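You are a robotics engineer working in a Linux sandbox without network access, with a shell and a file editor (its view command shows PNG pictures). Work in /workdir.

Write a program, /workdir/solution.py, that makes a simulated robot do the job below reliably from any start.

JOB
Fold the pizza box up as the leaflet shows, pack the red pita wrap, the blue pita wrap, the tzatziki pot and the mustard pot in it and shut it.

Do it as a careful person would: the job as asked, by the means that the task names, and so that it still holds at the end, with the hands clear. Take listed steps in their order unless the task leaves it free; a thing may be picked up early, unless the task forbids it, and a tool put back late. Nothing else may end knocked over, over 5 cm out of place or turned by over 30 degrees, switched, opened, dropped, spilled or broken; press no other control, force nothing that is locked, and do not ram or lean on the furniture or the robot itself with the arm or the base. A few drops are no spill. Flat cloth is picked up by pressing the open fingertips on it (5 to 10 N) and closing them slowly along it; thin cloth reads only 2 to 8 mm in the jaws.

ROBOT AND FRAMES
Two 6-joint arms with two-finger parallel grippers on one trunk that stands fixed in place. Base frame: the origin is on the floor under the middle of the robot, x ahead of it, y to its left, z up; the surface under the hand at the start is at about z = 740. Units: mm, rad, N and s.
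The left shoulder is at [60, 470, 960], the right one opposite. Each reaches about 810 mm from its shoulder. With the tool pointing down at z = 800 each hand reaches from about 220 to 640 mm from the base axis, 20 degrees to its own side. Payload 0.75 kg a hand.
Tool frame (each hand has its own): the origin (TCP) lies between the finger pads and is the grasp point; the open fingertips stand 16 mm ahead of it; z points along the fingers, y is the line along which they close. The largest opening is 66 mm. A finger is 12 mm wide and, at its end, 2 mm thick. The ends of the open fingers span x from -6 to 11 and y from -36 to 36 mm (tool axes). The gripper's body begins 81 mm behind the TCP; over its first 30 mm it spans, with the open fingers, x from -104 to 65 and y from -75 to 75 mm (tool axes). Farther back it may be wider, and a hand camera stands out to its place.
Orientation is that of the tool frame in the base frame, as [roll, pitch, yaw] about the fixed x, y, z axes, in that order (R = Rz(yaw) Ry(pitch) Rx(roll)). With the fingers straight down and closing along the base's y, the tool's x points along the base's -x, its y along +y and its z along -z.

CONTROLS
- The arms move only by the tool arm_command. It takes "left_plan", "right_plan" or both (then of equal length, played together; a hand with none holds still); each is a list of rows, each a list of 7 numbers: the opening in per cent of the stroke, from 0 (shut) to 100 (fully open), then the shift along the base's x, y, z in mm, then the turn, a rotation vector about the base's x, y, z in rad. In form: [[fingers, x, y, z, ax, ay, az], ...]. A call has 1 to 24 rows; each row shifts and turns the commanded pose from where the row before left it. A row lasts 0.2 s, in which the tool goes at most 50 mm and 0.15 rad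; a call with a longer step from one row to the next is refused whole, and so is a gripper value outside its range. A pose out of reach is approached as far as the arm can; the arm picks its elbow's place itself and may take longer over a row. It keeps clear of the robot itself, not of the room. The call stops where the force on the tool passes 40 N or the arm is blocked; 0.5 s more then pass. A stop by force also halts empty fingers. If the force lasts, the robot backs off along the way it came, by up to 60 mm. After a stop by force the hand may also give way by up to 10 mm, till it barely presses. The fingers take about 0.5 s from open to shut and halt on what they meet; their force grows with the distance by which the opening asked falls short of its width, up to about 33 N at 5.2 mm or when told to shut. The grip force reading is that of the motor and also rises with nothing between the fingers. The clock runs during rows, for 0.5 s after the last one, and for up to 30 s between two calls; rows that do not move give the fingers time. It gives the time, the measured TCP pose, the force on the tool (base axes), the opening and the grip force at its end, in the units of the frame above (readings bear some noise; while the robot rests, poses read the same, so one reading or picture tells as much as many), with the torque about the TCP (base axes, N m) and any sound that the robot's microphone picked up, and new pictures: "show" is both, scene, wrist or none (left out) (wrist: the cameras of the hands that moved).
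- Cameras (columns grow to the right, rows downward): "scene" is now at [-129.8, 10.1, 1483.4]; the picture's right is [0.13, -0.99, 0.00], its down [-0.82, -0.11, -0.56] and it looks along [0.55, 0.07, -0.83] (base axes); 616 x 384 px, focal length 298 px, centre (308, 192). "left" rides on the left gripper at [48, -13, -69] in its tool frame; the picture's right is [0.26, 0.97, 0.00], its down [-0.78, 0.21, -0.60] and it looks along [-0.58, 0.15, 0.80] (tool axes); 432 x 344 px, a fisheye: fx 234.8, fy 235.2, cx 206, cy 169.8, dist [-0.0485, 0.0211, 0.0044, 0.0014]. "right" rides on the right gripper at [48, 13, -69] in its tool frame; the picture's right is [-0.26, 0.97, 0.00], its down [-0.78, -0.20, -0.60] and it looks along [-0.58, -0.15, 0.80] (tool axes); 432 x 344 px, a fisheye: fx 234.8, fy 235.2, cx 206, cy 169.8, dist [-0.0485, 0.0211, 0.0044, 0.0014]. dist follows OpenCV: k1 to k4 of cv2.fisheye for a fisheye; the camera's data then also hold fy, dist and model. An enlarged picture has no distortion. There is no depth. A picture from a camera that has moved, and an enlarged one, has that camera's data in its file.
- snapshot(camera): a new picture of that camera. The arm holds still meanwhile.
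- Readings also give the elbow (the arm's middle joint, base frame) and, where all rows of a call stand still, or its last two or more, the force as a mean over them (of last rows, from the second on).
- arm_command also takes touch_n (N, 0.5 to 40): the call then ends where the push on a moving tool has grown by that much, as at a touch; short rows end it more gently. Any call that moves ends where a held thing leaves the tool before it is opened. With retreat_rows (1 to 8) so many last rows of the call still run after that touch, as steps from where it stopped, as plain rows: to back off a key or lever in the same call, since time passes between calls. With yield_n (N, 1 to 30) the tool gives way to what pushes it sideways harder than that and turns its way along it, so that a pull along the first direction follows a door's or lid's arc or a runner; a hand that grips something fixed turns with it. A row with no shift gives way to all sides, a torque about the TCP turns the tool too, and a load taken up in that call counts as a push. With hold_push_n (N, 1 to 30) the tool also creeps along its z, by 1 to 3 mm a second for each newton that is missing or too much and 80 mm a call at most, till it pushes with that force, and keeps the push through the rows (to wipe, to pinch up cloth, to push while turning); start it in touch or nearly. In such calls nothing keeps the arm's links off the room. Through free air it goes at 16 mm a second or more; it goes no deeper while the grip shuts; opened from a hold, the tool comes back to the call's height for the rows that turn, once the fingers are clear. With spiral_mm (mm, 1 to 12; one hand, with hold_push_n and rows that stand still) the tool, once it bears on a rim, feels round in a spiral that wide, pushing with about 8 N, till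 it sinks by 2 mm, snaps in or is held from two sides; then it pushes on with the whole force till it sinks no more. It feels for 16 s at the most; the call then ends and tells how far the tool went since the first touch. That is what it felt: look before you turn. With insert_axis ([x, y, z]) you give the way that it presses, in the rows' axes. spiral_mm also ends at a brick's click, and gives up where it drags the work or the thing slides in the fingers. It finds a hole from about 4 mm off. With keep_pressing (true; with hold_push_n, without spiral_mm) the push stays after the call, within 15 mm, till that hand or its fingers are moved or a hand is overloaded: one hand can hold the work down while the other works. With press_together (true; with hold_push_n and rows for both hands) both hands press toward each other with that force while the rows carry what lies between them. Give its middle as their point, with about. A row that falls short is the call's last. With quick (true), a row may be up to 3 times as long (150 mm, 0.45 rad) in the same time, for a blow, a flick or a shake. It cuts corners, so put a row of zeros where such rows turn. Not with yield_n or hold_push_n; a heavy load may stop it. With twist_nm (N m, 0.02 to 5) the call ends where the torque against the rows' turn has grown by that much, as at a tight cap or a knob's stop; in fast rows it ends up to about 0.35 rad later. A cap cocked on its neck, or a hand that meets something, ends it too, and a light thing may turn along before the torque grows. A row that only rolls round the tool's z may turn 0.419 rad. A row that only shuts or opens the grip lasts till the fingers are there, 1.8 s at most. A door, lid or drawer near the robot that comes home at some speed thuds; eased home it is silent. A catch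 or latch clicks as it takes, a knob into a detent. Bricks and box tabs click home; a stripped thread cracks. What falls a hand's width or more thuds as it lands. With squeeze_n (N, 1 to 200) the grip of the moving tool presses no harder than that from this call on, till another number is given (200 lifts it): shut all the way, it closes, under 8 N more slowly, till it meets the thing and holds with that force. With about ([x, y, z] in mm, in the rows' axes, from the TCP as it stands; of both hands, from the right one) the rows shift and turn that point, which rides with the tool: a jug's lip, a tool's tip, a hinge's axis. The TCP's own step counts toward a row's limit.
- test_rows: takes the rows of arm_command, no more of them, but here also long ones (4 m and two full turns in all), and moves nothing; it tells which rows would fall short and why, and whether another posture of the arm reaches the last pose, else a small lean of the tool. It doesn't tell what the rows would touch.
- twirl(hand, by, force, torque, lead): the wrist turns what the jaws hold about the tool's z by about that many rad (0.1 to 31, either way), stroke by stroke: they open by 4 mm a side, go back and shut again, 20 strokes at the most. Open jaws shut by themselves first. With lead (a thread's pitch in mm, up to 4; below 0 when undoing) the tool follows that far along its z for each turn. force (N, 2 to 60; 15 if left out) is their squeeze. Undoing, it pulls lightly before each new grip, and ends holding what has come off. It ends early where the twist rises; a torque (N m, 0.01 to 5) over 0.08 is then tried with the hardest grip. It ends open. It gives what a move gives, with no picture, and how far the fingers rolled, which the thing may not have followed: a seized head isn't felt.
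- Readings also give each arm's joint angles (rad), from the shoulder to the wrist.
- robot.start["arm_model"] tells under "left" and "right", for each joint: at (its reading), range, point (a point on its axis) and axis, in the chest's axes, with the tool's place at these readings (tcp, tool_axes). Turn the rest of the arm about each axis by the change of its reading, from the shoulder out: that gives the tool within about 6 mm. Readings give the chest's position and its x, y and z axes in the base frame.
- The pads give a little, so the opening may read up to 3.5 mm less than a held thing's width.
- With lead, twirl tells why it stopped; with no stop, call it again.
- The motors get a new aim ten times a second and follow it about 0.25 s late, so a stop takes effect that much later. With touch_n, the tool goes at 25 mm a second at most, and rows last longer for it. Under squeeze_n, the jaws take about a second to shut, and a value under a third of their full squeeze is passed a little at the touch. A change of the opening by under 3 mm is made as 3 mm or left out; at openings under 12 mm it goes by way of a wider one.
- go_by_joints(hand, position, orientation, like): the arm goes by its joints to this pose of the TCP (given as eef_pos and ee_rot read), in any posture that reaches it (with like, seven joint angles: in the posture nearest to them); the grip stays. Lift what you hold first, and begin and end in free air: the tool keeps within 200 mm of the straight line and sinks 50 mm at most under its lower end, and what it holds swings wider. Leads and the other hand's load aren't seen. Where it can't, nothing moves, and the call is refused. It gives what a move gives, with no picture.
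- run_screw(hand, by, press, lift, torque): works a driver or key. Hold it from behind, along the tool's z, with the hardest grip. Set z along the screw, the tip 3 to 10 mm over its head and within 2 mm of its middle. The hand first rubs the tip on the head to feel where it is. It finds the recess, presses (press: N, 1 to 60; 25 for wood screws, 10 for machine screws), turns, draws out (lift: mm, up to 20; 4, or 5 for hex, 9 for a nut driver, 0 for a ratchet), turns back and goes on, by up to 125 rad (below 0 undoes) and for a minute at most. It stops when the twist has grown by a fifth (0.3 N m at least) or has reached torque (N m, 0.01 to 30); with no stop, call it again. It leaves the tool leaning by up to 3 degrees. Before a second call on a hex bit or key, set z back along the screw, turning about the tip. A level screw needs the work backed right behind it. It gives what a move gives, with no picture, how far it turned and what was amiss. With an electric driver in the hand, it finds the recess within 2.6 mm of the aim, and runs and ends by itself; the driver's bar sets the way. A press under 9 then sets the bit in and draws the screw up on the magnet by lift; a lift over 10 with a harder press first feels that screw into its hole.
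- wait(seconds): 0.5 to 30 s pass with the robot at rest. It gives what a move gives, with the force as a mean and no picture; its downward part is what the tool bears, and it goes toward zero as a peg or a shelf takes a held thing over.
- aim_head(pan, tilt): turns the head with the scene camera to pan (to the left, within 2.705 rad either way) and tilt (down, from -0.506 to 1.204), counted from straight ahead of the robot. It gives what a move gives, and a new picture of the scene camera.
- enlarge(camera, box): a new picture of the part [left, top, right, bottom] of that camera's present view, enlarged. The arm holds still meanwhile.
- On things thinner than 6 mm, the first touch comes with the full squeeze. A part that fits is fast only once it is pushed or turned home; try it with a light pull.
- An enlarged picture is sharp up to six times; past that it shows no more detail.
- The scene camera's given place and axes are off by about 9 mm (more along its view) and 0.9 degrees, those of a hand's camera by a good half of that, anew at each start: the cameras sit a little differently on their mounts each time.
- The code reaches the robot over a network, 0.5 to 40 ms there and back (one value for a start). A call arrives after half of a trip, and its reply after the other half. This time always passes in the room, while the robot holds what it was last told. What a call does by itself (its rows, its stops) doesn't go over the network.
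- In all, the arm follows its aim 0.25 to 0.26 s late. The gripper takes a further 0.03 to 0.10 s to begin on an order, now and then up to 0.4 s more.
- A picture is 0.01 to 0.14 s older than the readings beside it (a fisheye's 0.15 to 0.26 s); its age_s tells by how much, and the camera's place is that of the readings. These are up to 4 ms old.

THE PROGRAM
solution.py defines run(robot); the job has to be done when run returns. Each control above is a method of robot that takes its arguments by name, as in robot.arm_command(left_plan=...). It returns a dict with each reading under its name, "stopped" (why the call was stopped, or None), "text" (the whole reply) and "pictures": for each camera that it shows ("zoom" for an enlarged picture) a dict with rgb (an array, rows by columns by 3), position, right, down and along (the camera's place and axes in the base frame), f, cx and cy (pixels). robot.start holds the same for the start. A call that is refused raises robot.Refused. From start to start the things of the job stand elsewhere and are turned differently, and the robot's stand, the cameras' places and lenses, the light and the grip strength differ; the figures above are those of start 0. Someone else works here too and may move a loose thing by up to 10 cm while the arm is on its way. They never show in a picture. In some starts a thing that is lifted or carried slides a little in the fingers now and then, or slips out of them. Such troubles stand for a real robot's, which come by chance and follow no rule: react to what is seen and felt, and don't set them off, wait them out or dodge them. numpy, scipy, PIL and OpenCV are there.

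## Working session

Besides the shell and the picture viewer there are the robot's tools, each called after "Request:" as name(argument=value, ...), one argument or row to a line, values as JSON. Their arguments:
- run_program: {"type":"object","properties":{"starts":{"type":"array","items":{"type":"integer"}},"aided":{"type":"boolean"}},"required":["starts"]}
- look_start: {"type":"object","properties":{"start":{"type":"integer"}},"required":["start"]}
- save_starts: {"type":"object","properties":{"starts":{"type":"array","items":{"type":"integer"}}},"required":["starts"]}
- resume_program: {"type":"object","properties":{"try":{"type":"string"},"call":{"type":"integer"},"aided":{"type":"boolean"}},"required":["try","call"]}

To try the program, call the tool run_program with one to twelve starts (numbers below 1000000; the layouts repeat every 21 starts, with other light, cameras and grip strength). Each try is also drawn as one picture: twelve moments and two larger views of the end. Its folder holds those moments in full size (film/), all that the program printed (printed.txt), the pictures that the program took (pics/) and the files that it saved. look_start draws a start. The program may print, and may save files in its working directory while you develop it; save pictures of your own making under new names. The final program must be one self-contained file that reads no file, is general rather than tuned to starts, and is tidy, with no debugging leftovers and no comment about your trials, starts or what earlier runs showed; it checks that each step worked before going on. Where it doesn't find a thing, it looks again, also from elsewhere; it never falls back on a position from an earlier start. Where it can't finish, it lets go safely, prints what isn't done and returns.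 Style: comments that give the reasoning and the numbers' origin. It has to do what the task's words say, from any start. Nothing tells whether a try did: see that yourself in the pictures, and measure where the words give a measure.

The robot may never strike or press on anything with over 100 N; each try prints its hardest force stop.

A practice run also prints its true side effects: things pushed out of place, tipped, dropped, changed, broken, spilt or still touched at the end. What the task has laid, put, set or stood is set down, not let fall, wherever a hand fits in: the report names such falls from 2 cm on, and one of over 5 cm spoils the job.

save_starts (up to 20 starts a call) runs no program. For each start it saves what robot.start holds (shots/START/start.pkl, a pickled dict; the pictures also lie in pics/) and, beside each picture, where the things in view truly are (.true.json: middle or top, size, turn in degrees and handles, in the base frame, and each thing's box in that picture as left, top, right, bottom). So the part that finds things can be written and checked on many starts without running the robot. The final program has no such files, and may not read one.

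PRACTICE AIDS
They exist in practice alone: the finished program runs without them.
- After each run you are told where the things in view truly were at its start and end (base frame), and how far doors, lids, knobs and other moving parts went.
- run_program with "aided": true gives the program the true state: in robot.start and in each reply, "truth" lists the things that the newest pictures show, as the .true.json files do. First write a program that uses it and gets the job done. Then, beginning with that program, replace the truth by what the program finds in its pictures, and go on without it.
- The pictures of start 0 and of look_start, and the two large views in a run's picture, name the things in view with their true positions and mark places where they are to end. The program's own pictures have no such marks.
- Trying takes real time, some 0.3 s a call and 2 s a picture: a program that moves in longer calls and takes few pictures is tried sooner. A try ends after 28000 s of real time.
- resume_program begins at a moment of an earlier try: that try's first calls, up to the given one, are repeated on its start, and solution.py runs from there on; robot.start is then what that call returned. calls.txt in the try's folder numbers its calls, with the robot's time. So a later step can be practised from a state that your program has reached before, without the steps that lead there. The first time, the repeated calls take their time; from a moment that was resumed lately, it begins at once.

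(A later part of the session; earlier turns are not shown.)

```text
truly, at the start (base frame, mm): pizza box middle [449.0, 230.0, 741.0], turned 162.0 degrees; red pita wrap middle [610.0, 482.0, 757.0], turned 23.0 degrees; pizza box inside top [449.0, 228.0, 743.0], turned 162.0 degrees; blue pita wrap middle [562.0, -295.0, 757.0], turned -140.0 degrees; tzatziki pot middle [309.0, 533.0, 756.0], turned 174.0 degrees; mustard pot middle [367.0, -238.0, 756.0], turned 73.0 degrees; pizza box right lid wing middle [259.0, 17.0, 741.0], turned to 0.0 degrees (shut 90.0, open 0.0); pizza box lid middle [371.0, -15.0, 741.0], turned to 0.0 degrees (shut 90.0, open 0.0); pizza box right back ear middle [289.0, 144.0, 741.0], turned to 0.0 degrees (shut 90.0, open 0.0); pizza box lid flap middle [334.0, -131.0, 741.0], turned to 0.0 degrees (shut 90.0, open 0.0); pizza box back wall middle [409.0, 105.0, 741.0], turned to -0.0 degrees (shut 90.0, open 0.0); pizza box left lid wing middle [481.0, -54.0, 741.0], turned to 0.0 degrees (shut 90.0, open 0.0); pizza box right side middle [329.0, 268.0, 741.0], turned to 0.0 degrees (shut 90.0, open 0.0); pizza box right front ear middle [370.0, 394.0, 741.0], turned to -0.0 degrees (shut 90.0, open 0.0); pizza box left back ear middle [529.0, 67.0, 741.0], turned to 0.0 degrees (shut 90.0, open 0.0); pizza box front wall middle [489.0, 355.0, 741.0], turned to -0.0 degrees (shut 90.0, open 0.0)
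truly, at the end (base frame, mm): pizza box middle [414.0, 92.0, 741.0], turned -179.0 degrees; red pita wrap middle [470.0, 93.0, 760.0], turned 1.0 degrees; blue pita wrap middle [360.0, 95.0, 760.0], turned 1.0 degrees; tzatziki pot middle [414.0, 136.0, 759.0], turned 93.0 degrees; light bulb middle [200.0, 770.0, 1060.0], turned 90.0 degrees; pizza box wall top middle [413.0, 196.0, 791.0], turned to 85.7 degrees (shut 90.0, open 0.0); pizza box front wall middle [413.0, 199.0, 766.0], turned to 89.4 degrees (shut 90.0, open 0.0); pizza box inner wall middle [413.0, 192.0, 767.0], turned to 93.5 degrees (shut 90.0, open 0.0); pizza box lid flap middle [413.0, 187.0, 764.0], turned to 85.5 degrees (shut 90.0, open 0.0); pizza box right side middle [312.0, 91.0, 766.0], turned to 89.6 degrees (shut 90.0, open 0.0)
truly, parts that move: pizza box right lid wing turns from 90 (shut) to 0 (open) degrees: 0 at the start, 0 to 172 on the way, 102 at the end; pizza box lid turns from 90 (shut) to 0 (open) degrees: 0 at the start, -2.4 to 94.3 on the way, 94.3 at the end; pizza box right back ear turns from 90 (shut) to 0 (open) degrees: 0 at the start, -74.4 to 149.1 on the way, 89.4 at the end; pizza box lid flap turns from 90 (shut) to 0 (open) degrees: 0 at the start, 0 to 119.5 on the way, 85.5 at the end; pizza box back wall turns from 90 (shut) to 0 (open) degrees: -0 at the start, -0.4 to 91.6 on the way, 87.6 at the end; pizza box left lid wing turns from 90 (shut) to 0 (open) degrees: 0 at the start, 0 to 172 on the way, 101.1 at the end; pizza box right side turns from 90 (shut) to 0 (open) degrees: 0 at the start, 0 to 159.6 on the way, 89.6 at the end; pizza box right front ear turns from 90 (shut) to 0 (open) degrees: -0 at the start, -74.5 to 128.6 on the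 way, 89.6 at the end

start 98: the program ran to its end; ended at 1475 s after 874 calls; force stops 2, the hardest at 41 N; side effects: none; picture: runs/085_start98/film.png
truly, at the start (base frame, mm): pizza box middle [428.0, 116.0, 741.0], turned 158.0 degrees; red pita wrap middle [392.0, 493.0, 757.0], turned -121.0 degrees; pizza box inside top [428.0, 114.0, 743.0], turned 158.0 degrees; blue pita wrap middle [531.0, -413.0, 757.0], turned -7.0 degrees; tzatziki pot middle [326.0, 352.0, 756.0], turned 31.0 degrees; mustard pot middle [417.0, -347.0, 756.0], turned 177.0 degrees; pizza box right side middle [311.0, 162.0, 741.0], turned to 0.0 degrees (shut 90.0, open 0.0); pizza box right front ear middle [360.0, 285.0, 741.0], turned to -0.0 degrees (shut 90.0, open 0.0); pizza box front wall middle [476.0, 238.0, 741.0], turned to -0.0 degrees (shut 90.0, open 0.0); pizza box wall top middle [487.0, 264.0, 741.0], turned to -0.0 degrees (shut 90.0, open 0.0); pizza box inner wall middle [497.0, 289.0, 741.0], turned to 0.0 degrees (shut 90.0, open 0.0); pizza box right back ear middle [263.0, 41.0, 741.0], turned to 0.0 degrees (shut 90.0, open 0.0); pizza box back wall middle [380.0, -6.0, 741.0], turned to -0.0 degrees (shut 90.0, open 0.0); pizza box right lid wing middle [224.0, -84.0, 741.0], turned to 0.0 degrees (shut 90.0, open 0.0); pizza box left side middle [545.0, 69.0, 741.0], turned to 0.0 degrees (shut 90.0, open 0.0); pizza box lid middle [333.0, -123.0, 741.0], turned to 0.0 degrees (shut 90.0, open 0.0)
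truly, at the end (base frame, mm): pizza box middle [406.0, 82.0, 741.0], turned 177.0 degrees; red pita wrap middle [460.0, 83.0, 760.0], turned 178.0 degrees; blue pita wrap middle [356.0, 82.0, 760.0], turned -2.0 degrees; tzatziki pot middle [409.0, 121.0, 759.0], turned -48.0 degrees; light bulb middle [200.0, 670.0, 1060.0], turned 90.0 degrees; pizza box wall top middle [411.0, 185.0, 791.0], turned to 88.1 degrees (shut 90.0, open 0.0); pizza box front wall middle [411.0, 188.0, 766.0], turned to 89.4 degrees (shut 90.0, open 0.0); pizza box inner wall middle [411.0, 181.0, 767.0], turned to 91.1 degrees (shut 90.0, open 0.0); pizza box lid flap middle [411.0, 177.0, 764.0], turned to 85.5 degrees (shut 90.0, open 0.0); pizza box right side middle [305.0, 86.0, 766.0], turned to 89.8 degrees (shut 90.0, open 0.0)
truly, parts that move: pizza box right side turns from 90 (shut) to 0 (open) degrees: 0 at the start, 0 to 159.3 on the way, 89.8 at the end; pizza box right front ear turns from 90 (shut) to 0 (open) degrees: -0 at the start, -73.7 to 128.5 on the way, 89.6 at the end; pizza box front wall turns from 90 (shut) to 0 (open) degrees: -0 at the start, -0.2 to 92.7 on the way, 89.4 at the end; pizza box wall top turns from 90 (shut) to 0 (open) degrees: -0 at the start, -0.7 to 97.6 on the way, 88.1 at the end; pizza box inner wall turns from 90 (shut) to 0 (open) degrees: 0 at the start, 0 to 109.9 on the way, 91.1 at the end; pizza box right back ear turns from 90 (shut) to 0 (open) degrees: 0 at the start, -73.6 to 145.5 on the way, 89.4 at the end; pizza box back wall turns from 90 (shut) to 0 (open) degrees: -0 at the start, -0.1 to 91.4 on the way, 87.6 at the end; pizza box right lid wing turns from 90 (shut) to 0 (open) degrees: 0 at the start, 0 to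 172 on the way, 102 at the end
lift the far side: stopped in row 6 (left hand): the force on the tool passed its limit at 40 N (the readings are from after the stop); the commanded pose is now the measured one
roll the front wall over: stopped in row 7 (left hand): the force on the tool passed its limit at 41 N (the readings are from after the stop); the commanded pose is now the measured one

start 99: the program ran to its end; ended at 1334 s after 756 calls; force stops 0; side effects: none; picture: runs/085_start99/film.png
truly, at the start (base frame, mm): pizza box middle [387.0, 89.0, 741.0], turned -173.0 degrees; red pita wrap middle [630.0, 296.0, 757.0], turned -109.0 degrees; pizza box inside top [387.0, 87.0, 743.0], turned -173.0 degrees; blue pita wrap middle [484.0, -448.0, 757.0], turned -135.0 degrees; tzatziki pot middle [394.0, 420.0, 756.0], turned -174.0 degrees; mustard pot middle [276.0, -344.0, 756.0], turned 5.0 degrees; pizza box front wall middle [371.0, 219.0, 741.0], turned to -0.0 degrees (shut 90.0, open 0.0); pizza box wall top middle [368.0, 247.0, 741.0], turned to 0.0 degrees (shut 90.0, open 0.0); pizza box inner wall middle [364.0, 274.0, 741.0], turned to 0.0 degrees (shut 90.0, open 0.0); pizza box right front ear middle [246.0, 205.0, 741.0], turned to -0.0 degrees (shut 90.0, open 0.0); pizza box left front ear middle [496.0, 236.0, 741.0], turned to -0.0 degrees (shut 90.0, open 0.0); pizza box right back ear middle [277.0, -56.0, 741.0], turned to 0.0 degrees (shut 90.0, open 0.0); pizza box right side middle [261.0, 74.0, 741.0], turned to 0.0 degrees (shut 90.0, open 0.0); pizza box right lid wing middle [302.0, -184.0, 741.0], turned to 0.0 degrees (shut 90.0, open 0.0); pizza box left side middle [512.0, 104.0, 741.0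], turned to 0.0 degrees (shut 90.0, open 0.0); pizza box back wall middle [402.0, -41.0, 741.0], turned to -0.0 degrees (shut 90.0, open 0.0)
truly, at the end (base frame, mm): pizza box middle [415.0, 99.0, 741.0], turned 179.0 degrees; tzatziki pot middle [417.0, 143.0, 759.0], turned 4.0 degrees; light bulb middle [150.0, 670.0, 1060.0], turned 90.0 degrees; pizza box wall top middle [418.0, 202.0, 791.0], turned to 87.1 degrees (shut 90.0, open 0.0); pizza box front wall middle [418.0, 205.0, 766.0], turned to 89.4 degrees (shut 90.0, open 0.0); pizza box inner wall middle [418.0, 198.0, 767.0], turned to 92.1 degrees (shut 90.0, open 0.0); pizza box lid flap middle [417.0, 194.0, 764.0], turned to 85.5 degrees (shut 90.0, open 0.0); leaflet middle [694.0, -286.0, 873.0], turned -93.0 degrees; battery charger middle [320.0, 880.0, 839.0], turned -180.0 degrees; pizza box right side middle [314.0, 101.0, 766.0], turned to 89.6 degrees (shut 90.0, open 0.0); pizza box right lid wing middle [322.0, 96.0, 768.0], turned to 100.8 degrees (shut 90.0, open 0.0); pizza box lid middle [415.0, 92.0, 787.0], turned to 94.3 degrees (shut 90.0, open 0.0)
truly, parts that move: pizza box front wall turns from 90 (shut) to 0 (open) degrees: -0 at the start, -0.2 to 90.7 on the way, 89.4 at the end; pizza box wall top turns from 90 (shut) to 0 (open) degrees: 0 at the start, -1 to 97.4 on the way, 87.1 at the end; pizza box inner wall turns from 90 (shut) to 0 (open) degrees: 0 at the start, -0.2 to 109.9 on the way, 92.1 at the end; pizza box right front ear turns from 90 (shut) to 0 (open) degrees: -0 at the start, -71.1 to 124.5 on the way, 89.6 at the end; pizza box left front ear turns from 90 (shut) to 0 (open) degrees: -0 at the start, -78.9 to 134.6 on the way, 89.6 at the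 end; pizza box right back ear turns from 90 (shut) to 0 (open) degrees: 0 at the start, -71.1 to 149.8 on the way, 89.4 at the end; pizza box right side turns from 90 (shut) to 0 (open) degrees: 0 at the start, 0 to 158.5 on the way, 89.6 at the end; pizza box right lid wing turns from 90 (shut) to 0 (open) degrees: 0 at the start, 0 to 170.3 on the way, 100.8 at the end

start 100: the program ran to its end; ended at 1307 s after 760 calls; force stops 0; side effects: none; picture: runs/085_start100/film.png
truly, at the start (base frame, mm): pizza box middle [381.0, 103.0, 741.0], turned -164.0 degrees; red pita wrap middle [288.0, 561.0, 757.0], turned -142.0 degrees; pizza box inside top [381.0, 101.0, 743.0], turned -164.0 degrees; blue pita wrap middle [472.0, -403.0, 757.0], turned 158.0 degrees; tzatziki pot middle [270.0, 373.0, 756.0], turned -76.0 degrees; mustard pot middle [293.0, -365.0, 756.0], turned -3.0 degrees; pizza box right back ear middle [296.0, -58.0, 741.0], turned to 0.0 degrees (shut 90.0, open 0.0); pizza box right side middle [260.0, 68.0, 741.0], turned to 0.0 degrees (shut 90.0, open 0.0); pizza box back wall middle [418.0, -23.0, 741.0], turned to -0.0 degrees (shut 90.0, open 0.0); pizza box right lid wing middle [342.0, -180.0, 741.0], turned to 0.0 degrees (shut 90.0, open 0.0); pizza box lid middle [453.0, -144.0, 741.0], turned to 0.0 degrees (shut 90.0, open 0.0); pizza box front wall middle [344.0, 229.0, 741.0], turned to -0.0 degrees (shut 90.0, open 0.0); pizza box wall top middle [337.0, 256.0, 741.0], turned to 0.0 degrees (shut 90.0, open 0.0); pizza box inner wall middle [329.0, 282.0, 741.0], turned to 0.0 degrees (shut 90.0, open 0.0); pizza box left front ear middle [465.0, 265.0, 741.0], turned to -0.0 degrees (shut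 90.0, open 0.0); pizza box right front ear middle [223.0, 195.0, 741.0], turned to -0.0 degrees (shut 90.0, open 0.0)
truly, at the end (base frame, mm): pizza box middle [408.0, 93.0, 741.0], turned -180.0 degrees; red pita wrap middle [463.0, 93.0, 760.0], turned 180.0 degrees; blue pita wrap middle [355.0, 91.0, 760.0], turned 0.0 degrees; tzatziki pot middle [411.0, 135.0, 759.0], turned -125.0 degrees; mustard pot middle [409.0, 47.0, 759.0], turned 93.0 degrees; pizza box wall top middle [407.0, 196.0, 791.0], turned to 87.8 degrees (shut 90.0, open 0.0); pizza box front wall middle [407.0, 200.0, 766.0], turned to 89.4 degrees (shut 90.0, open 0.0); pizza box inner wall middle [407.0, 193.0, 767.0], turned to 91.3 degrees (shut 90.0, open 0.0); pizza box lid flap middle [407.0, 188.0, 764.0], turned to 85.5 degrees (shut 90.0, open 0.0); pizza box right side middle [306.0, 92.0, 766.0], turned to 89.6 degrees (shut 90.0, open 0.0); pizza box lid middle [408.0, 86.0, 787.0], turned to 94.2 degrees (shut 90.0, open 0.0); pizza box right lid wing middle [315.0, 88.0, 768.0], turned to 102.1 degrees (shut 90.0, open 0.0)
truly, parts that move: pizza box right back ear turns from 90 (shut) to 0 (open) degrees: 0 at the start, -66.6 to 144.4 on the way, 89.5 at the end; pizza box right side turns from 90 (shut) to 0 (open) degrees: 0 at the start, 0 to 157.2 on the way, 89.6 at the end; pizza box back wall turns from 90 (shut) to 0 (open) degrees: -0 at the start, -0.1 to 91.4 on the way, 87.6 at the end; pizza box right lid wing turns from 90 (shut) to 0 (open) degrees: 0 at the start, 0 to 172 on the way, 102.1 at the end; pizza box lid turns from 90 (shut) to 0 (open) degrees: 0 at the start, -1.9 to 94.2 on the way, 94.2 at the end; pizza box front wall turns from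 90 (shut) to 0 (open) degrees: -0 at the start, -0.2 to 90.6 on the way, 89.4 at the end; pizza box wall top turns from 90 (shut) to 0 (open) degrees: 0 at the start, -0.1 to 97.3 on the way, 87.8 at the end; pizza box inner wall turns from 90 (shut) to 0 (open) degrees: 0 at the start, -0.2 to 109.2 on the way, 91.3 at the end

start 103: the program ran to its end; ended at 1347 s after 763 calls; force stops 0; side effects: none; picture: runs/085_start103/film.png
truly, at the start (base frame, mm): pizza box middle [435.0, 197.0, 741.0], turned 152.0 degrees; red pita wrap middle [514.0, 485.0, 757.0], turned 130.0 degrees; pizza box inside top [434.0, 196.0, 743.0], turned 152.0 degrees; blue pita wrap middle [682.0, -396.0, 757.0], turned 4.0 degrees; tzatziki pot middle [310.0, 435.0, 756.0], turned 20.0 degrees; mustard pot middle [315.0, -333.0, 756.0], turned -50.0 degrees; pizza box right side middle [323.0, 256.0, 741.0], turned to 0.0 degrees (shut 90.0, open 0.0); pizza box lid middle [315.0, -30.0, 741.0], turned to 0.0 degrees (shut 90.0, open 0.0); pizza box right back ear middle [263.0, 141.0, 741.0], turned to 0.0 degrees (shut 90.0, open 0.0); pizza box right lid wing middle [210.0, 21.0, 741.0], turned to 0.0 degrees (shut 90.0, open 0.0); pizza box right front ear middle [385.0, 373.0, 741.0], turned to -0.0 degrees (shut 90.0, open 0.0); pizza box lid flap middle [258.0, -138.0, 741.0], turned to 0.0 degrees (shut 90.0, open 0.0); pizza box back wall middle [374.0, 81.0, 741.0], turned to -0.0 degrees (shut 90.0, open 0.0); pizza box front wall middle [496.0, 313.0, 741.0], turned to -0.0 degrees (shut 90.0, open 0.0); pizza box left lid wing middle [416.0, -87.0, 741.0], turned to 0.0 degrees (shut 90.0, open 0.0); pizza box wall top middle [509.0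, 338.0, 741.0], turned to -0.0 degrees (shut 90.0, open 0.0)
truly, at the end (base frame, mm): pizza box middle [414.0, 79.0, 741.0], turned 179.0 degrees; red pita wrap middle [467.0, 77.0, 760.0], turned 179.0 degrees; blue pita wrap middle [363.0, 81.0, 760.0], turned -1.0 degrees; tzatziki pot middle [418.0, 119.0, 759.0], turned 125.0 degrees; mustard pot middle [415.0, 34.0, 759.0], turned -29.0 degrees; pizza box wall top middle [416.0, 183.0, 791.0], turned to 87.9 degrees (shut 90.0, open 0.0); pizza box front wall middle [416.0, 186.0, 766.0], turned to 89.4 degrees (shut 90.0, open 0.0); pizza box inner wall middle [416.0, 179.0, 767.0], turned to 91.2 degrees (shut 90.0, open 0.0); pizza box lid flap middle [416.0, 175.0, 764.0], turned to 85.5 degrees (shut 90.0, open 0.0)
truly, parts that move: pizza box right side turns from 90 (shut) to 0 (open) degrees: 0 at the start, 0 to 160.1 on the way, 89.6 at the end; pizza box lid turns from 90 (shut) to 0 (open) degrees: 0 at the start, -2.5 to 94.3 on the way, 94.3 at the end; pizza box right back ear turns from 90 (shut) to 0 (open) degrees: 0 at the start, -76 to 146.1 on the way, 89.4 at the end; pizza box right lid wing turns from 90 (shut) to 0 (open) degrees: 0 at the start, 0 to 171.9 on the way, 101.9 at the end; pizza box right front ear turns from 90 (shut) to 0 (open) degrees: -0 at the start, -76 to 132.8 on the way, 89.6 at the end; pizza box lid flap turns from 90 (shut) to 0 (open) degrees: 0 at the start, 0 to 126.3 on the way, 85.5 at the end; pizza box back wall turns from 90 (shut) to 0 (open) degrees: -0 at the start, -0 to 91.6 on the way, 87.6 at the end; pizza box front wall turns from 90 (shut) to 0 (open) degrees: -0 at the start, -0.2 to 90.6 on the way, 89.4 at the end
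```

```bash
cd /workdir; ls; wc -l src/*.py; ls runs | tail -20
```

```text
__pycache__
dev
pics
runs
shots
solution.py
src
start0
v
   210 src/a_geometry.py
   249 src/b_vision.py
   105 src/b_wares.py
   183 src/c_arms.py
   123 src/d_watch.py
   211 src/e_bench.py
   242 src/f_carry.py
   577 src/g_fold.py
    33 src/h_run.py
     8 src/x_collect.py
    74 src/z_debug.py
  2015 total
083_start70
083_start71
083_start73
083_start74
083_start77
083_start78
083_start79
083_start82
084_start79
085_start100
085_start103
085_start84
085_start85
085_start87
085_start91
085_start92
085_start94
085_start97
085_start98
085_start99
```

```bash
cd /workdir; cat src/g_fold.py
```

```text
# ------------------------------------------------------------------------------ folding
#
# A crease that was held for 7 s springs back to 0.6 of the angle it was bent to, so each panel
# is bent far past upright. A fresh crease takes up to 8 N at the panel's edge, which would
# move the box, so the other hand holds it.

SETTING_TIME = 7
# For each panel that is pried off the table: the hand, a point of the crease, the panel's
# width there, how far inside the crease the inner finger stands, and the outer finger.
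PRIES = {'near side': ('left', (-101.5, 0), 49.7, 10, 1),
         'far side': ('left', (101.5, 45), 49.7, 8, 1),
         'wall top': ('left', (0, 155.7), 55.3, 6.3, 1),
         'near wing': ('right', (-97, -290), 39.7, 12, -1),
         'far wing': ('right', (97, -290), 39.7, 12, -1),
         'lid flap': ('right', (0, -358.6), 41.9, 12, -1)}
TRAY = {name: 90 for name in CREASES if name.endswith(('side', 'ear', 'top', 'front wall', 'inner wall'))}
ON_BACK_WALL = 0, -146
# Openings and heights of the fingertips that pinch the rolled front wall shut. A push on the inner
# wall's edge lifts its tabs over the floor, but would unbend a wall top that has hardly set.
BY_EDGE = (34, 18), (39, 11), (39, 8), (35, 8), (31, 8), (27, 8), (23, 8), (19, 9), (15, 10)
BY_FACE = (28, 21), (25, 19), (22, 17), (19, 15), (16, 14), (13, 12)
SIGN = {'near': -1, 'far': 1, 'front': 1, 'back': -1}


class Folder(Carrier):
    """The leaflet's steps."""

    def expect(self, angles, spread=8):
        self.state.update(angles)
        self.watch.loose.update(dict.fromkeys(angles, spread))

    def fix(self, angles):
        """Take creases as known that can no longer move."""
        self.state.update(angles)
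        self.watch.loose = {name: spread for name, spread in self.watch.loose.items() if name not in angles}

    def read(self, *names, low=-60, high=130):
        """Measure creases in a new picture."""
        self.watch.look({name: np.arange(low, high, 3.0) for name in names})
        self.watch.loose.update(dict.fromkeys(names, 6))

    def confirm(self, name, least):
        if self.angle(name) < least:
            raise Setback(f'the {name} stands at only {self.angle(name):.0f} degrees')

    def look_around(self):
        self.arms.park(*SIDE, height=240)
        self.watch.turn_head()
        self.watch.survey()

    def move_to(self, place):
        self.withdraw(*SIDE)
        self.watch.look()
        self.clear_way([place, LID_PLACE])
        for _ in range(3):
            if self.off_place(place) > 10:
                self.drag(place)
        if self.off_place(place) > 16:
            raise Setback('the box does not slide into place')

    def settle_at(self, place):
        """Work drifts the box; 16 mm is what the arms' reach allows."""
        self.watch.look()
        if self.off_place(place) > 16:
            self.move_to(place)

    def pry(self, name):
        """Lift a panel that lies flat, too thin to get a finger under. One fingertip stands on the
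        card inside the crease and the other on the table against the panel's edge. The jaws
        squeeze, too lightly to buckle it, and roll up about the inner tip, so that the edge
        rides on the outer pad; the crease gives way between them."""
        hand, crease, width, inside, outer = PRIES[name]
        arms, out, crease, span = self.arms, PANELS[name].out, vec(*crease, 0), width + inside

        def at(roll, z, shift, press=0, pull=0, gap=span, asked=None):
            c, s = np.cos(rad(roll)), np.sin(rad(roll))
            R = axes(out * s - UP * c, outer * (out * c + UP * s))
            return self.aim(crease + out * (shift - inside) + UP * z, R, gap if asked is None else asked,
                            -UP * press - out * pull, TIP - EY * outer * gap / 2)

        def tip(finger):
            return self.where(hand, TIP + EY * finger * outer * arms.gap(hand) / 2) - crease

        # Feel the table with the outer tip, 7 mm off the edge, then the card with the inner one.
        self.reach(**{hand: lambda: at(-6, 11.4, 7)})
        log = f'pry {name} {wrist_check(self, hand)}'  #D
        arms.go(hand, at(-6, 5.8, 7), at(-6, 5.8, 7, 14), step=3)
        table = tip(1)[2]
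        arms.go(hand, *(at(roll, 2.4, 7, 14) for roll in (-2.5, 0, 0)), step=3, swing=0.03)
        card = tip(-1)[2]
        level = deg(np.arcsin((table - card) / span)) - 0.1
        log += f' zo={table:.1f} zi={card:.1f} out={tip(1) @ out - width:.1f}'  #D
        # Slide the outer tip along the table up to the edge.
        arms.go(hand, at(level - 2, card + 2, 7, 4), at(level - 2, card + 2, -2, 4, 2), step=2, swing=0.03)
        for pull in (4, 6, 8):
            log += f' {tip(1) @ out - width:.1f}/{tip(1)[2] - table:.1f}'  #D
            if tip(1) @ out - width > -0.5:
                arms.go(hand, at(level - 2, card + 2, -2, 4, pull), step=2)
        shift = tip(1) @ out - width
        arms.go(hand, at(level - 2, card + 2, shift, 12, 3), at(level, card, shift, 23, 12), swing=0.02)

        def pinch(roll, gap=span):
            return at(roll, card, shift, 23, 6 if again else 12, gap, asked=span - 22)

        # At first the edge sits on the very end of the pad and creeps off it, so the first bend is
        # small and brief. It leaves the edge some mm up, for a second bend with a safer hold.
        wide = min(STROKE, span + 6)
        bends = [(False, 15, 22, 9, 1), (True, 8, 38, 16, 3)]
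        for again, squeeze, bend, rows, time in bends[int(self.angle(name) > 7):]:
            if again:
                level += 1
                arms.go(hand, at(level, card, shift, 12, 0, wide), at(level, card, shift, 23, 0, wide), swing=0.06)
            arms.go(hand, *[pinch(level)] * 4, step=2, squeeze_n=squeeze)
            for _ in range(5):
                before = arms.gap(hand)
                arms.wait(0.5)
                if before - arms.gap(hand) < 0.3:
                    break
            log += f' | seat d={-tip(-1) @ out:.0f} g={arms.gap(hand)}'  #D
            for _ in range(0 if again else 4):
                # Both tips have to be down, or the outer one slips over the edge.
                outer_up, inner_up = tip(1)[2] - table, tip(-1)[2] - card
                log += f' {outer_up:.1f}/{inner_up:.1f}'  #D
                if outer_up < 0.15 and inner_up < 0.25:
                    break
                level -= np.clip(1.3 * deg((outer_up - inner_up) / span), -0.7, 0.7)
                arms.go(hand, pinch(level), pinch(level))
            rolls = np.linspace(level, bend, rows + 1)[1:]
            arms.go(hand, *(pinch(roll, span - again * roll / 6) for roll in rolls), swing=0.07)
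            log += f' [{bend}: g={arms.gap(hand)} d={-tip(-1) @ out:.0f}'  #D
            arms.wait(time)
            log += f' {arms.gap(hand)}]'  #D
            # The inner tip stays where it is while the jaws open.
            gaps = [*np.arange(arms.gap(hand) + 4, wide - 2, 5), wide]
            arms.go(hand, Aim(push=-8 * UP), *(at(bend, card, shift, 8, 0, gap) for gap in gaps))
            log += ' ' + peek(self, name)  #D
        note(arms, log)  #D
        arms.go(hand, *(at(roll, card + dz, 0, gap=STROKE) for roll, dz in ((bend, 0), (bend, 10), (0.6 * bend, 50))),
                squeeze_n=200)
        arms.park(hand)
        self.expect({name: 25})
        self.read(name, low=0, high=60)

    def raise_edge(self, name, least=18):
        for _ in range(3):
            if self.angle(name) < least:
                if name.endswith('wing'):
                    self.square_lid()
                self.pry(name)
        self.confirm(name, least)

    def square_lid(self):
        """Work on the wings swings the lid about the pinned tray, in the end out of the arm's reach.
        A finger against the end of the pried flap swings it back."""
        def at(x):
            return self.aim((np.sign(way) * (x - 90), -381, 6), tool((1, 0)))

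        self.watch.look()
        way = self.errand(-381 * EY, LID_PLACE)[0]
        if abs(way) > 16:
            self.reach(right=lambda: at(-12))
            self.arms.go('right', at(abs(way) + 2), step=4)
            note(self.arms, 'square', way, self.arms.lag('right'), vec(self.arms.reply['right_wrist_force']))  #D
            self.withdraw('right')
            self.watch.look()

    def stroke(self, hand, name, spot, R, finger, sink, start, end, force, most, tolerance):
        """Bend a pried panel over to the angle end with the inside of one finger on its free edge,
        pushing harder, up to most, till it is there. Hold it and let it back."""
        arms = self.arms

        def at(angle, force=0, inward=0):
            aim = self.on(name, {name: angle}, spot, R, force, finger, 60, sink)
            out = box_frame(self.state)[0] @ placed(name, {name: angle})[0] @ PANELS[name].out
            return aim._replace(push=aim.push - out * inward)

        def outside():
            return at(start)._replace(p=at(start).p + box_frame(self.state)[0] @ PANELS[name].out * 10)

        self.reach(**{hand: outside})
        # While the panel is low, a push towards the crease keeps the finger against its edge.
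        arms.go(hand, *(at(angle, np.interp(angle, (start, start + 20, 130, end), (1.5, 3.5, 5, force)),
                           np.interp(angle, (50, 70), (5, 0))) for angle in [*range(start, end, 6), end]), step=6)
        for _ in range(8):
            push = arms.aim[hand].push
            short = arms.lag(hand) @ unit(push)
            if short < tolerance or norm(push) >= most:
                break
            arms.go(hand, *[Aim(push=push + unit(push) * np.clip(1.2 * short, 2, 6))] * 2)
        note(arms, f'stroke {name} short={short:.1f} F={norm(push):.0f} {peek(self, name)}')  #D
        arms.wait(SETTING_TIME)
        arms.go(hand, *(at(angle) for angle in range(end, int(0.5 * end), -12)), step=8)
        arms.lift(hand, 60)
        arms.park(hand)

    def side_tool(self, side):
        return tool((-1, 0), (0, -1), 15 if side == 'far' else 0)

    def pry_side(self, side):
        self.settle_at(TRAY_PLACE)
        self.raise_edge(side + ' side')

    def fold_side(self, side):
        name, sign = side + ' side', SIGN[side]
        self.pry_side(side)
        self.hold((0, -90))
        self.stroke('left', name, (sign * 151.2, 50), self.side_tool(side), -sign, 15, 22, 163, 14, 30, 0.7)
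        # Bent that far, the wall sets its ears on the flat card and so turns them outwards.
        self.expect({name: 95, side + ' front ear': -40, side + ' back ear': -40})
        self.read(name, low=0)
        self.confirm(name, 78)

    def fold_ear(self, side, end):
        """Turn an ear in with one finger, while the other finger backs the side wall."""
        arms, wall, name, sx, sy = self.arms, side + ' side', f'{side} {end} ear', SIGN[side], SIGN[end]
        # The hand leans more for the far back ear, which it would not reach otherwise.
        lean = ((0.5, -0.87), 22) if name == 'far back ear' else ((1, 0), 8)
        # The finger sinks on a front ear and rises on a back ear, so that its friction never
        # tips the tray backwards; a back ear would then catch on the back wall's edge.
        bend, track = (138, (133, 126, 124)) if end == 'front' else (152, (129, 136, 126))

        def at(angle, wall_angle, force=0, off=0):
            spot = sx * np.interp(angle, (-50, 10, 60), track), sy * 144
            # On the way down the jaws are wide open, so that the other finger misses the wall's top.
            angles, gap = {wall: wall_angle, name: angle}, STROKE if off else 56
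            wall_R, wall_t = placed(wall, angles)
            for heading in rad(np.arange(75, -70, -1)):
                R = tool(sy * vec(sx * np.sin(heading), sy * np.cos(heading)), *lean)
                p, normal = against(name, angles, spot, R, sy, gap)
                other = (p - normal * off + finger_points(-sy, gap) @ R.T - wall_t) @ wall_R
                if other[sx * other[:, 0] < 151.2, 2].min(initial=99) < CARD + 2 * off:
                    break
            return self.on(name, angles, spot, R, force, sy, gap, off=off)

        self.settle_at(TRAY_PLACE)
        self.read(name)
        start, upright = int(min(self.angle(name), 50)) - 10, self.angle(wall)
        self.hold((0, -90) if end == 'front' else (0, -290))
        self.reach(left=lambda: at(start, upright, off=8))
        # The wall is drawn out to 84 degrees: past 93, the ear's corner catches on the floor.
        arms.go('left', *(at(angle, np.interp(angle, (start, start + 35), (upright, 84)), 1.5)
                          for angle in [*range(start + 10, bend, 10), bend]), step=6)
        note(arms, f'ear {name} from {start} {upright:.0f} lag={arms.lag("left")} {peek(self, name)}')  #D
        arms.wait(SETTING_TIME)
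        arms.go('left', *(at(angle, np.interp(angle, (60, 110), (96, 86))) for angle in range(bend, 60, -12)), step=8)
        arms.lift('left', 60)
        self.withdraw(*(('left',) if end == 'front' else SIDE))
        self.expect({name: 82, wall: 85})
        self.read(name)
        self.confirm(name, 62)

    def straighten_side(self, side):
        """Nudge a side wall upright, so that its ear stands behind the rising front wall."""
        name, sign = side + ' side', SIGN[side]

        def at(angle, force=0):
            return self.on(name, {name: angle}, (sign * 151.2, 60), self.side_tool(side), force, -sign, 60, 15)

        self.reach(left=lambda: at(68))
        self.arms.go('left', at(80), *[at(95, 3)] * 3, step=4)
        self.arms.go('left', at(80), step=4)
        self.arms.lift('left', 60)
        self.expect({name: 90})

    def raise_front(self):
        """Take the pried inner wall between the jaws and pull the front wall up by it."""
        arms = self.arms

        def scoop(y, z):
            return self.aim((0, y, z), axes(vec(0, -1, -1), vec(0, 1, -1)), 26, point=TIP + 13 * EY)

        def grip(wall, curl, gap):
            # The lower pad stays on the card while the jaws are open.
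            R, t = placed('inner wall', {'front wall': wall, 'wall top': 0.4 * curl, 'inner wall': 0.6 * curl})
            point = TIP + EY * max(gap - CARD, 0) / 2
            return self.aim(R @ vec(0, 196, CARD / 2) + t, axes(-R[:, 1], -R[:, 2]), gap, point=point)

        self.settle_at(TRAY_PLACE)
        if self.angle('front wall') < 8:
            self.raise_edge('wall top', 5)
            self.settle_at(TRAY_PLACE)
        self.hold((0, -30), flipped=True)
        for side in ('near', 'far'):
            self.straighten_side(side)
        self.reach(left=lambda: scoop(222, 4))
        arms.go('left', scoop(199, 3.5), step=4)
        arms.go('left', scoop(199, 10), scoop(196, 18), grip(0, 45, 26), step=4)
        arms.go('left', *(grip(0, 45, gap) for gap in (20, 14, 8, 0, 0, 0)), step=4)
        note(arms, f'front grip {arms.gap("left")} {peek(self, "inner wall")}')  #D
        arms.go('left', *(grip(wall, np.interp(wall, (0, 60, 94), (45, 20, 10)), 0) for wall in range(4, 95, 6)),
< truncated lines 293-301 >
...     self.read('front wall', 'wall top', low=0, high=60)
        self.confirm('front wall', 35)

    def roll_front(self):
        """Roll the inner wall over the ears with the leading finger, then pinch it home against the
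        other finger, which stays outside the front wall."""
        arms = self.arms

        def at(wall, curl, gap=50, moment=0, off=0):
            # Two creases share the curl, and whichever gives first takes most of it. Only a push
            # close to them loads the wall top's enough more to make sure that it is that one.
            spot, top = np.interp(curl, (85, 110), (174, 198)), np.interp(curl, (13, 100, 150), (0, 70, 85))
            angles = {'front wall': wall, 'wall top': top, 'inner wall': curl - top}
            R = tool((0, 1), (0, -1), np.interp(curl, (35, 90), (20, 0)))
            if gap is None:
                gap = 110 - (against('inner wall', angles, (0, spot), R, -1)[0] + R @ TIP)[1]
            return self.on('inner wall', angles, (0, spot), R, 1000 * moment / (spot - 155.7), -1, gap, off=off)

        def astride(gap, z, asked=None, force=0):
            return self.aim((0, 109 - gap / 2, z), tool((0, 1)), gap if asked is None else asked, -UP * force)

        if self.angle('wall top') > 30:
            # It has been begun before.
            if self.front_holds():
                return
            self.read('wall top', low=0, high=80)
        self.hold((0, -30), flipped=True)
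        if self.angle('wall top') + self.angle('inner wall') > 60:
            ways = BY_FACE, BY_EDGE
            self.regain_front()
        else:
            ways = BY_EDGE,
            self.reach(left=lambda: at(53, 10, off=12))
            arms.go('left', *(at(53 + 37 * k, 10 + 20 * k, moment=0.12 * k) for k in np.linspace(0, 1, 9)), step=5)
            self.expect({'wall top': 52, 'inner wall': 22})
            arms.go('left', *(at(90, curl, moment=0.27) for curl in range(35, 86, 5)), step=3)
            note(arms, f'creased {arms.lag("left")} {vec(arms.reply["left_wrist_force"])} {peek(self, "")}')  #D
            arms.go('left', *(at(90, curl, moment=0.25) for curl in range(90, 111, 4)), step=5)
        arms.go('left', *(at(90, curl, None, 0.13 if curl > 130 else 0.25)
                          for curl in (114, 120, 128, 136, 143, 150)), step=5)
        note(arms, f'rolled {arms.lag("left")} {peek(self, "")}')  #D
        for way in ways:
            arms.go('left', *(astride(gap, z) for gap, z in way[:3]), step=4)
            arms.go('left', *(astride(gap, z) for gap, z in way[3:]), *[astride(9, 11, 0)] * 4)
            note(arms, f'shut {arms.gap("left")} {self.where("left")} {peek(self, "")}')  #D
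            if arms.gap('left') < 13:
                break
        self.expect({'wall top': 50, 'inner wall': 60})
        arms.wait(2)
        # In a new, light grip the pads slide down the wall and draw its tabs into their slots.
        arms.go('left', *[astride(9, 11, 15)] * 3, astride(9, 19, 15), step=3)
        note(arms, f'opened {arms.gap("left")} {self.where("left")} {peek(self, "")}')  #D
        arms.go('left', *[astride(9, 19, 0)] * 6, squeeze_n=10)
        note(arms, f'pinched {arms.gap("left")} {arms.reply["left_grip_force"]} {self.where("left")} {peek(self, "")}')  #D
        arms.go('left', astride(9, 3.2, 0, 14), *[astride(9, 3.2, 0, 18)] * 3, step=2)
        note(arms, f'rubbed {arms.gap("left")} {self.where("left")} {vec(arms.reply["left_wrist_force"])} {peek(self, "")}')  #D
        arms.go('left', *[astride(9, 8, 46)] * 4, squeeze_n=200)
        arms.lift('left', 70)
        if not self.front_holds():
            raise Setback('the tabs do not catch')

    def regain_front(self):
        """Take up a front wall that is rolled in part. The outer finger stands it up while the leading
        one passes over the inner wall, and then comes down on that as the hand rights itself."""
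        def at(wall, lean=45, off=0):
            R, gap = tool((0, 1), (0, -1), lean), 44 + 0.4 * lean
            aim = self.on('front wall', {'front wall': wall}, (0, 146), R, 0, 1, gap)
            return aim._replace(p=aim.p + box_frame(self.state)[0] @ EY * off)

        self.reach(left=lambda: at(51, off=40))
        self.arms.go('left', *map(at, range(51, 91, 3)), step=6)
        note(self.arms, f'stood {self.arms.lag("left")} {peek(self, "")}')  #D
        self.arms.go('left', *(at(90, lean) for lean in range(42, -1, -3)), step=6)
        note(self.arms, f'righted {self.arms.lag("left")} {peek(self, "")}')  #D

    def front_holds(self):
        """Whether the tabs hold the rolled front wall up. Without them it springs back half way."""
        self.withdraw(*SIDE)
        self.read('front wall', low=30, high=95)
        if self.angle('front wall') < 78:
            return False
        self.fix(TRAY)
        return True

    def latch(self):
        """Press the rolled wall down, so that its two tabs are right home in the floor."""
        def at(z, force=0):
            return self.aim((0, 102.5, z), tool((1, 0)), 0, -UP * force)

        self.reach(left=lambda: at(62))
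        self.arms.go('left', at(53), at(52, 14), *[at(51, 24)] * 3, step=3)
        note(self.arms, f'press {self.where("left")} {peek(self, "")}')  #D
        self.arms.lift('left', 40)
        self.arms.park('left')
        if self.arms.clicks < 2:
            raise Setback('the tabs have not both clicked')

    def on_front(self, tipped, force=0, off=0):
        """The left fingertips on the outside of the front wall of the tipped tray."""
        R, t = placed('floor', {'tray': tipped})
        return self.aim(R @ vec(0, 109.6 + off, 34) + t, tool((0, 1), (0, -1), 45), 0, -R[:, 1] * force)

    def tip_up(self):
        """Fold the back wall up by tipping the tray onto it. The lid stays flat on the table, where
        its wings and flap can be pried, and the left hand pins the box by the tray's top."""
        arms = self.arms
        if self.held_at != ON_BACK_WALL:
            self.settle_at(LID_PLACE)
            self.hold(ON_BACK_WALL, flipped=True)
        self.read('tray', low=0, high=100)
        start = min(int(self.angle('tray')), 85)
        self.reach(self.tallest() + 70, left=lambda: self.on_front(start, off=10))
        # The fingertips lift the tray by friction alone, which takes most at first.
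        arms.go('left', self.on_front(start), *[self.on_front(start, 16)] * 2, step=4)
        arms.go('left', *(self.on_front(angle, np.interp(angle, (20, 60), (16, 10)))
                          for angle in [*range(start + 5, 90, 5), 90]), step=10)
        self.expect({'tray': 90})
        self.read('tray', low=0, high=100)
        self.confirm('tray', 75)
        self.held_at = 'left'
        self.recover()

    def recover(self):
        """A stop by force ends all pushing. While the tray is tipped, one hand has to go on pinning."""
        if self.held_at == 'left' and self.tipped():
            self.arms.go('left', self.on_front(90, 24)._replace(p=None, R=None))
            self.withdraw('right')
        elif self.held_at == ON_BACK_WALL:
            self.arms.go('right', Aim(push=-24 * UP))
            self.withdraw('left')
        else:
            super().recover()

    def fold_wing(self, side):
        """Fold a wing past upright, so that it passes inside the side wall."""
        name, sign = side + ' wing', SIGN[side]
        self.raise_edge(name)
        self.square_lid()
        self.stroke('right', name, (sign * 138.2, -240), tool((1, 0), (0, 1), 25), sign, 10, 30, 168, 8, 18, 1)
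        self.expect({name: 100})
        self.read(name, low=0)
        # Against the lid, the camera sees little of the near wing but whether it sticks out.
        self.confirm(name, 86 if side == 'far' else 60)
        self.fix({name: np.clip(self.angle(name), 92, 104)})

    def fold_flap(self):
        """Fold the flap short of upright: pressing against the front wall, it keeps the lid shut."""
        self.raise_edge('lid flap')
        self.stroke('right', 'lid flap', (0, -400.5), tool((0, 1)), -1, 10, 30, 122, 6, 10, 1.5)
        self.expect({'lid flap': 72})
        self.read('lid flap', low=0)
        self.confirm('lid flap', 58)
        self.fix({'lid flap': self.angle('lid flap')})

    def let_go_safely(self):
        for step in (self.recover, self.lower_tray) if self.tipped() else (self.recover,):
            with suppress(Exception):
                step()
        with suppress(Exception):
            self.withdraw(*SIDE)

    def lower_tray(self):
        """Let the tray down again, with the lid pinned so that it cannot fall."""
        def on_lid(tilt, force=0, angle=0):
            R = leaning((0.3, 0.95), tilt)
            p = 0, -106.5 - 95 * np.cos(rad(angle)), on_card(R) + 95 * np.sin(rad(angle))
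            return self.aim(p, R, 0, -UP * force)

        arms = self.arms
        if self.tipped():
            self.reach(right=lambda: on_lid(35, angle=5))
            arms.go('right', on_lid(35), on_lid(35, 15), step=6)
            arms.go('left', *(self.on_front(angle, 3) for angle in range(90, -1, -5)), self.on_front(0, off=15), step=8)
            self.held_at = None
            self.fix({'tray': 0})
            self.expect({'back wall': 25, 'lid': -2}, 3)
            note(arms, f'lowered {peek(self, "")}')  #D
            # The lid rises after the fingers, and its flap would catch a leaning hand.
            arms.go('right', *(on_lid(tilt, 6) for tilt in range(35, -1, -5)),
                    *(on_lid(0, 0, angle) for angle in range(0, 50, 5)), step=5)
        arms.park(*SIDE, height=self.tallest() + 45)
        self.read('back wall', low=0, high=70)

    def on_lid(self, swing, force=0, off=0):
        """The right fingertips on the outside of the lid, far enough from its end to leave the left
        hand room. The swing is the back wall's angle plus the lid's: 180 degrees when shut."""
        angles = {'back wall': min(swing, 90), 'lid': max(swing - 90, 0)}
        spot = 0, np.interp(swing, (60, 100), (-348, -320))
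        return self.on('lid', angles, spot, leaning((0.3, 0.95), 45), force, off=off)

    def swing_lid(self, start, end, force=2, step=5):
        self.arms.go('right', *(self.on_lid(swing, force) for swing in [*np.arange(start, end, 4), end]), step=step)
        note(self.arms, f'lid {end} {self.arms.lag("right")} {peek(self, "")}')  #D

    def before_flap(self, y, z):
        """The shut left fingers, leaning so that the side of their wedge is an upright face, and
        30 mm off the middle to miss the right hand's camera."""
        return self.aim((30, y, z), tool((0, 1), (0, -1), 25))

    def tuck_flap(self):
        """Carry the flap's edge in along its arc, over the front wall, and lower it behind that. The
        fingertip ends 5 mm above the wall and 7 mm inside it."""
        arms, arc = self.arms, ((135, 100), (131, 86), (124, 74), (114, 64), (102, 58), (91, 57))
        arms.cross({'left': self.before_flap(160, 104)}, 70)
        arms.go('left', self.before_flap(144, 104), step=4)
        arms.trim('left')
        arms.go('left', *(self.before_flap(y, z) for y, z in arc), step=4)
        note(arms, f'tuck {arms.lag("left")} {peek(self, "")}')  #D
        arms.move({'left': [self.before_flap(y, 57) for y in (91, 91, 91, 93, 96)],
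                   'right': [self.on_lid(swing, 3) for swing in (162, 165, 168, 170, 172)]}, step=3)
        note(arms, f'tucked {arms.lag("left")} {arms.lag("right")} {peek(self, "")}')  #D
        arms.go('left', self.before_flap(110, 62), self.before_flap(170, 90), step=10)
        arms.park('left')

    def raise_lid(self):
        """Swing the lid up for the first time, while the left hand holds the tray by its front wall.
        The lid's crease is fresh and stiff, so the back wall stands up before it gives."""
        def behind_lid():
            aim = self.on_lid(start, off=15)
            return aim._replace(p=aim.p - box_frame(self.state)[0] @ EY * 40)

        arms, start = self.arms, self.angle('back wall') + self.angle('lid')
        self.settle_tray()
        self.grip_wall()
        self.reach(self.tallest() + 45, right=behind_lid)
        arms.go('right', self.on_lid(start, off=15), step=8)
        self.swing_lid(start, 120, 1, 10)
        # The hand leaves low and outwards, since the flap now hangs over it.
        arms.go('left', *[self.on_wall(30)] * 3, self.on_wall(30, 38), self.before_flap(160, 70),
                step=10, squeeze_n=200)
        self.swing_lid(120, 159)

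    def regain_lid(self):
        """Take up a lid that has sprung back. Both creases now give alike, and a back wall that lags
        sets the wings down on the ears; so the push starts just above it and slides out later."""
        def at(share, spot=-176, force=2, off=0):
            angles = dict(zip(('back wall', 'lid'), start + share * (vec(90, 69) - start)))
            return self.on('lid', angles, (0, spot), leaning((0.3, 0.95), 58 - 13 * share), force, off=off)

        start = values(self.state, ('back wall', 'lid'))
        self.reach(self.tallest() + 45, right=lambda: at(0, force=0, off=25))
        self.arms.go('right', *(at(share) for share in np.linspace(0, 1, 8)), step=3)
        note(self.arms, f'regained {self.arms.lag("right")} {peek(self, "")}')  #D
        self.arms.go('right', at(1, -320), step=6)
        note(self.arms, f'slid {self.arms.lag("right")} {peek(self, "")}')  #D

    def shut(self):
        """Shut the lid with the wings and the flap inside, and see that it stays so."""
        arms = self.arms
        self.read('back wall', 'lid', low=-3, high=94)
        (self.raise_lid if self.angle('lid') < 20 else self.regain_lid)()
        self.held_at = 'right'
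        # This is where the lid springs to if it gets loose.
        self.expect({'back wall': 54, 'lid': 54})
        for _ in range(3):
            self.tuck_flap()
            self.swing_lid(172, 179, step=4)
            # A flap that stays outside holds the fingertips 8 mm up.
            if arms.lag('right')[2] > -4.5:
                break
            arms.go('right', self.on_lid(170), self.on_lid(155), self.on_lid(159, 2), step=5)
        else:
            raise Setback('the flap does not go in')
        arms.go('right', *[self.on_lid(180, 6)] * 4)
        arms.wait(SETTING_TIME)
        note(arms, f'lid pressed {self.where("right")} {peek(self, "")}')  #D
        arms.go('right', *(self.on_lid(swing) for swing in range(180, 99, -10)), step=8)
        self.held_at = None
        arms.park(*SIDE, height=260)
        arms.wait(10)
        pot = spot_thing(self.watch.table(), self.state, 'tzatziki pot')
        if pot is not None and norm(pot - values(self.state, ('x', 'y'))) < 100:
            raise Setback('the lid does not stay down')
        self.expect({'back wall': 88, 'lid': 92}, 2)
        self.read('lid', low=30, high=96)
        angles(arms, 'END')  #D
        self.confirm('lid', 84)
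```

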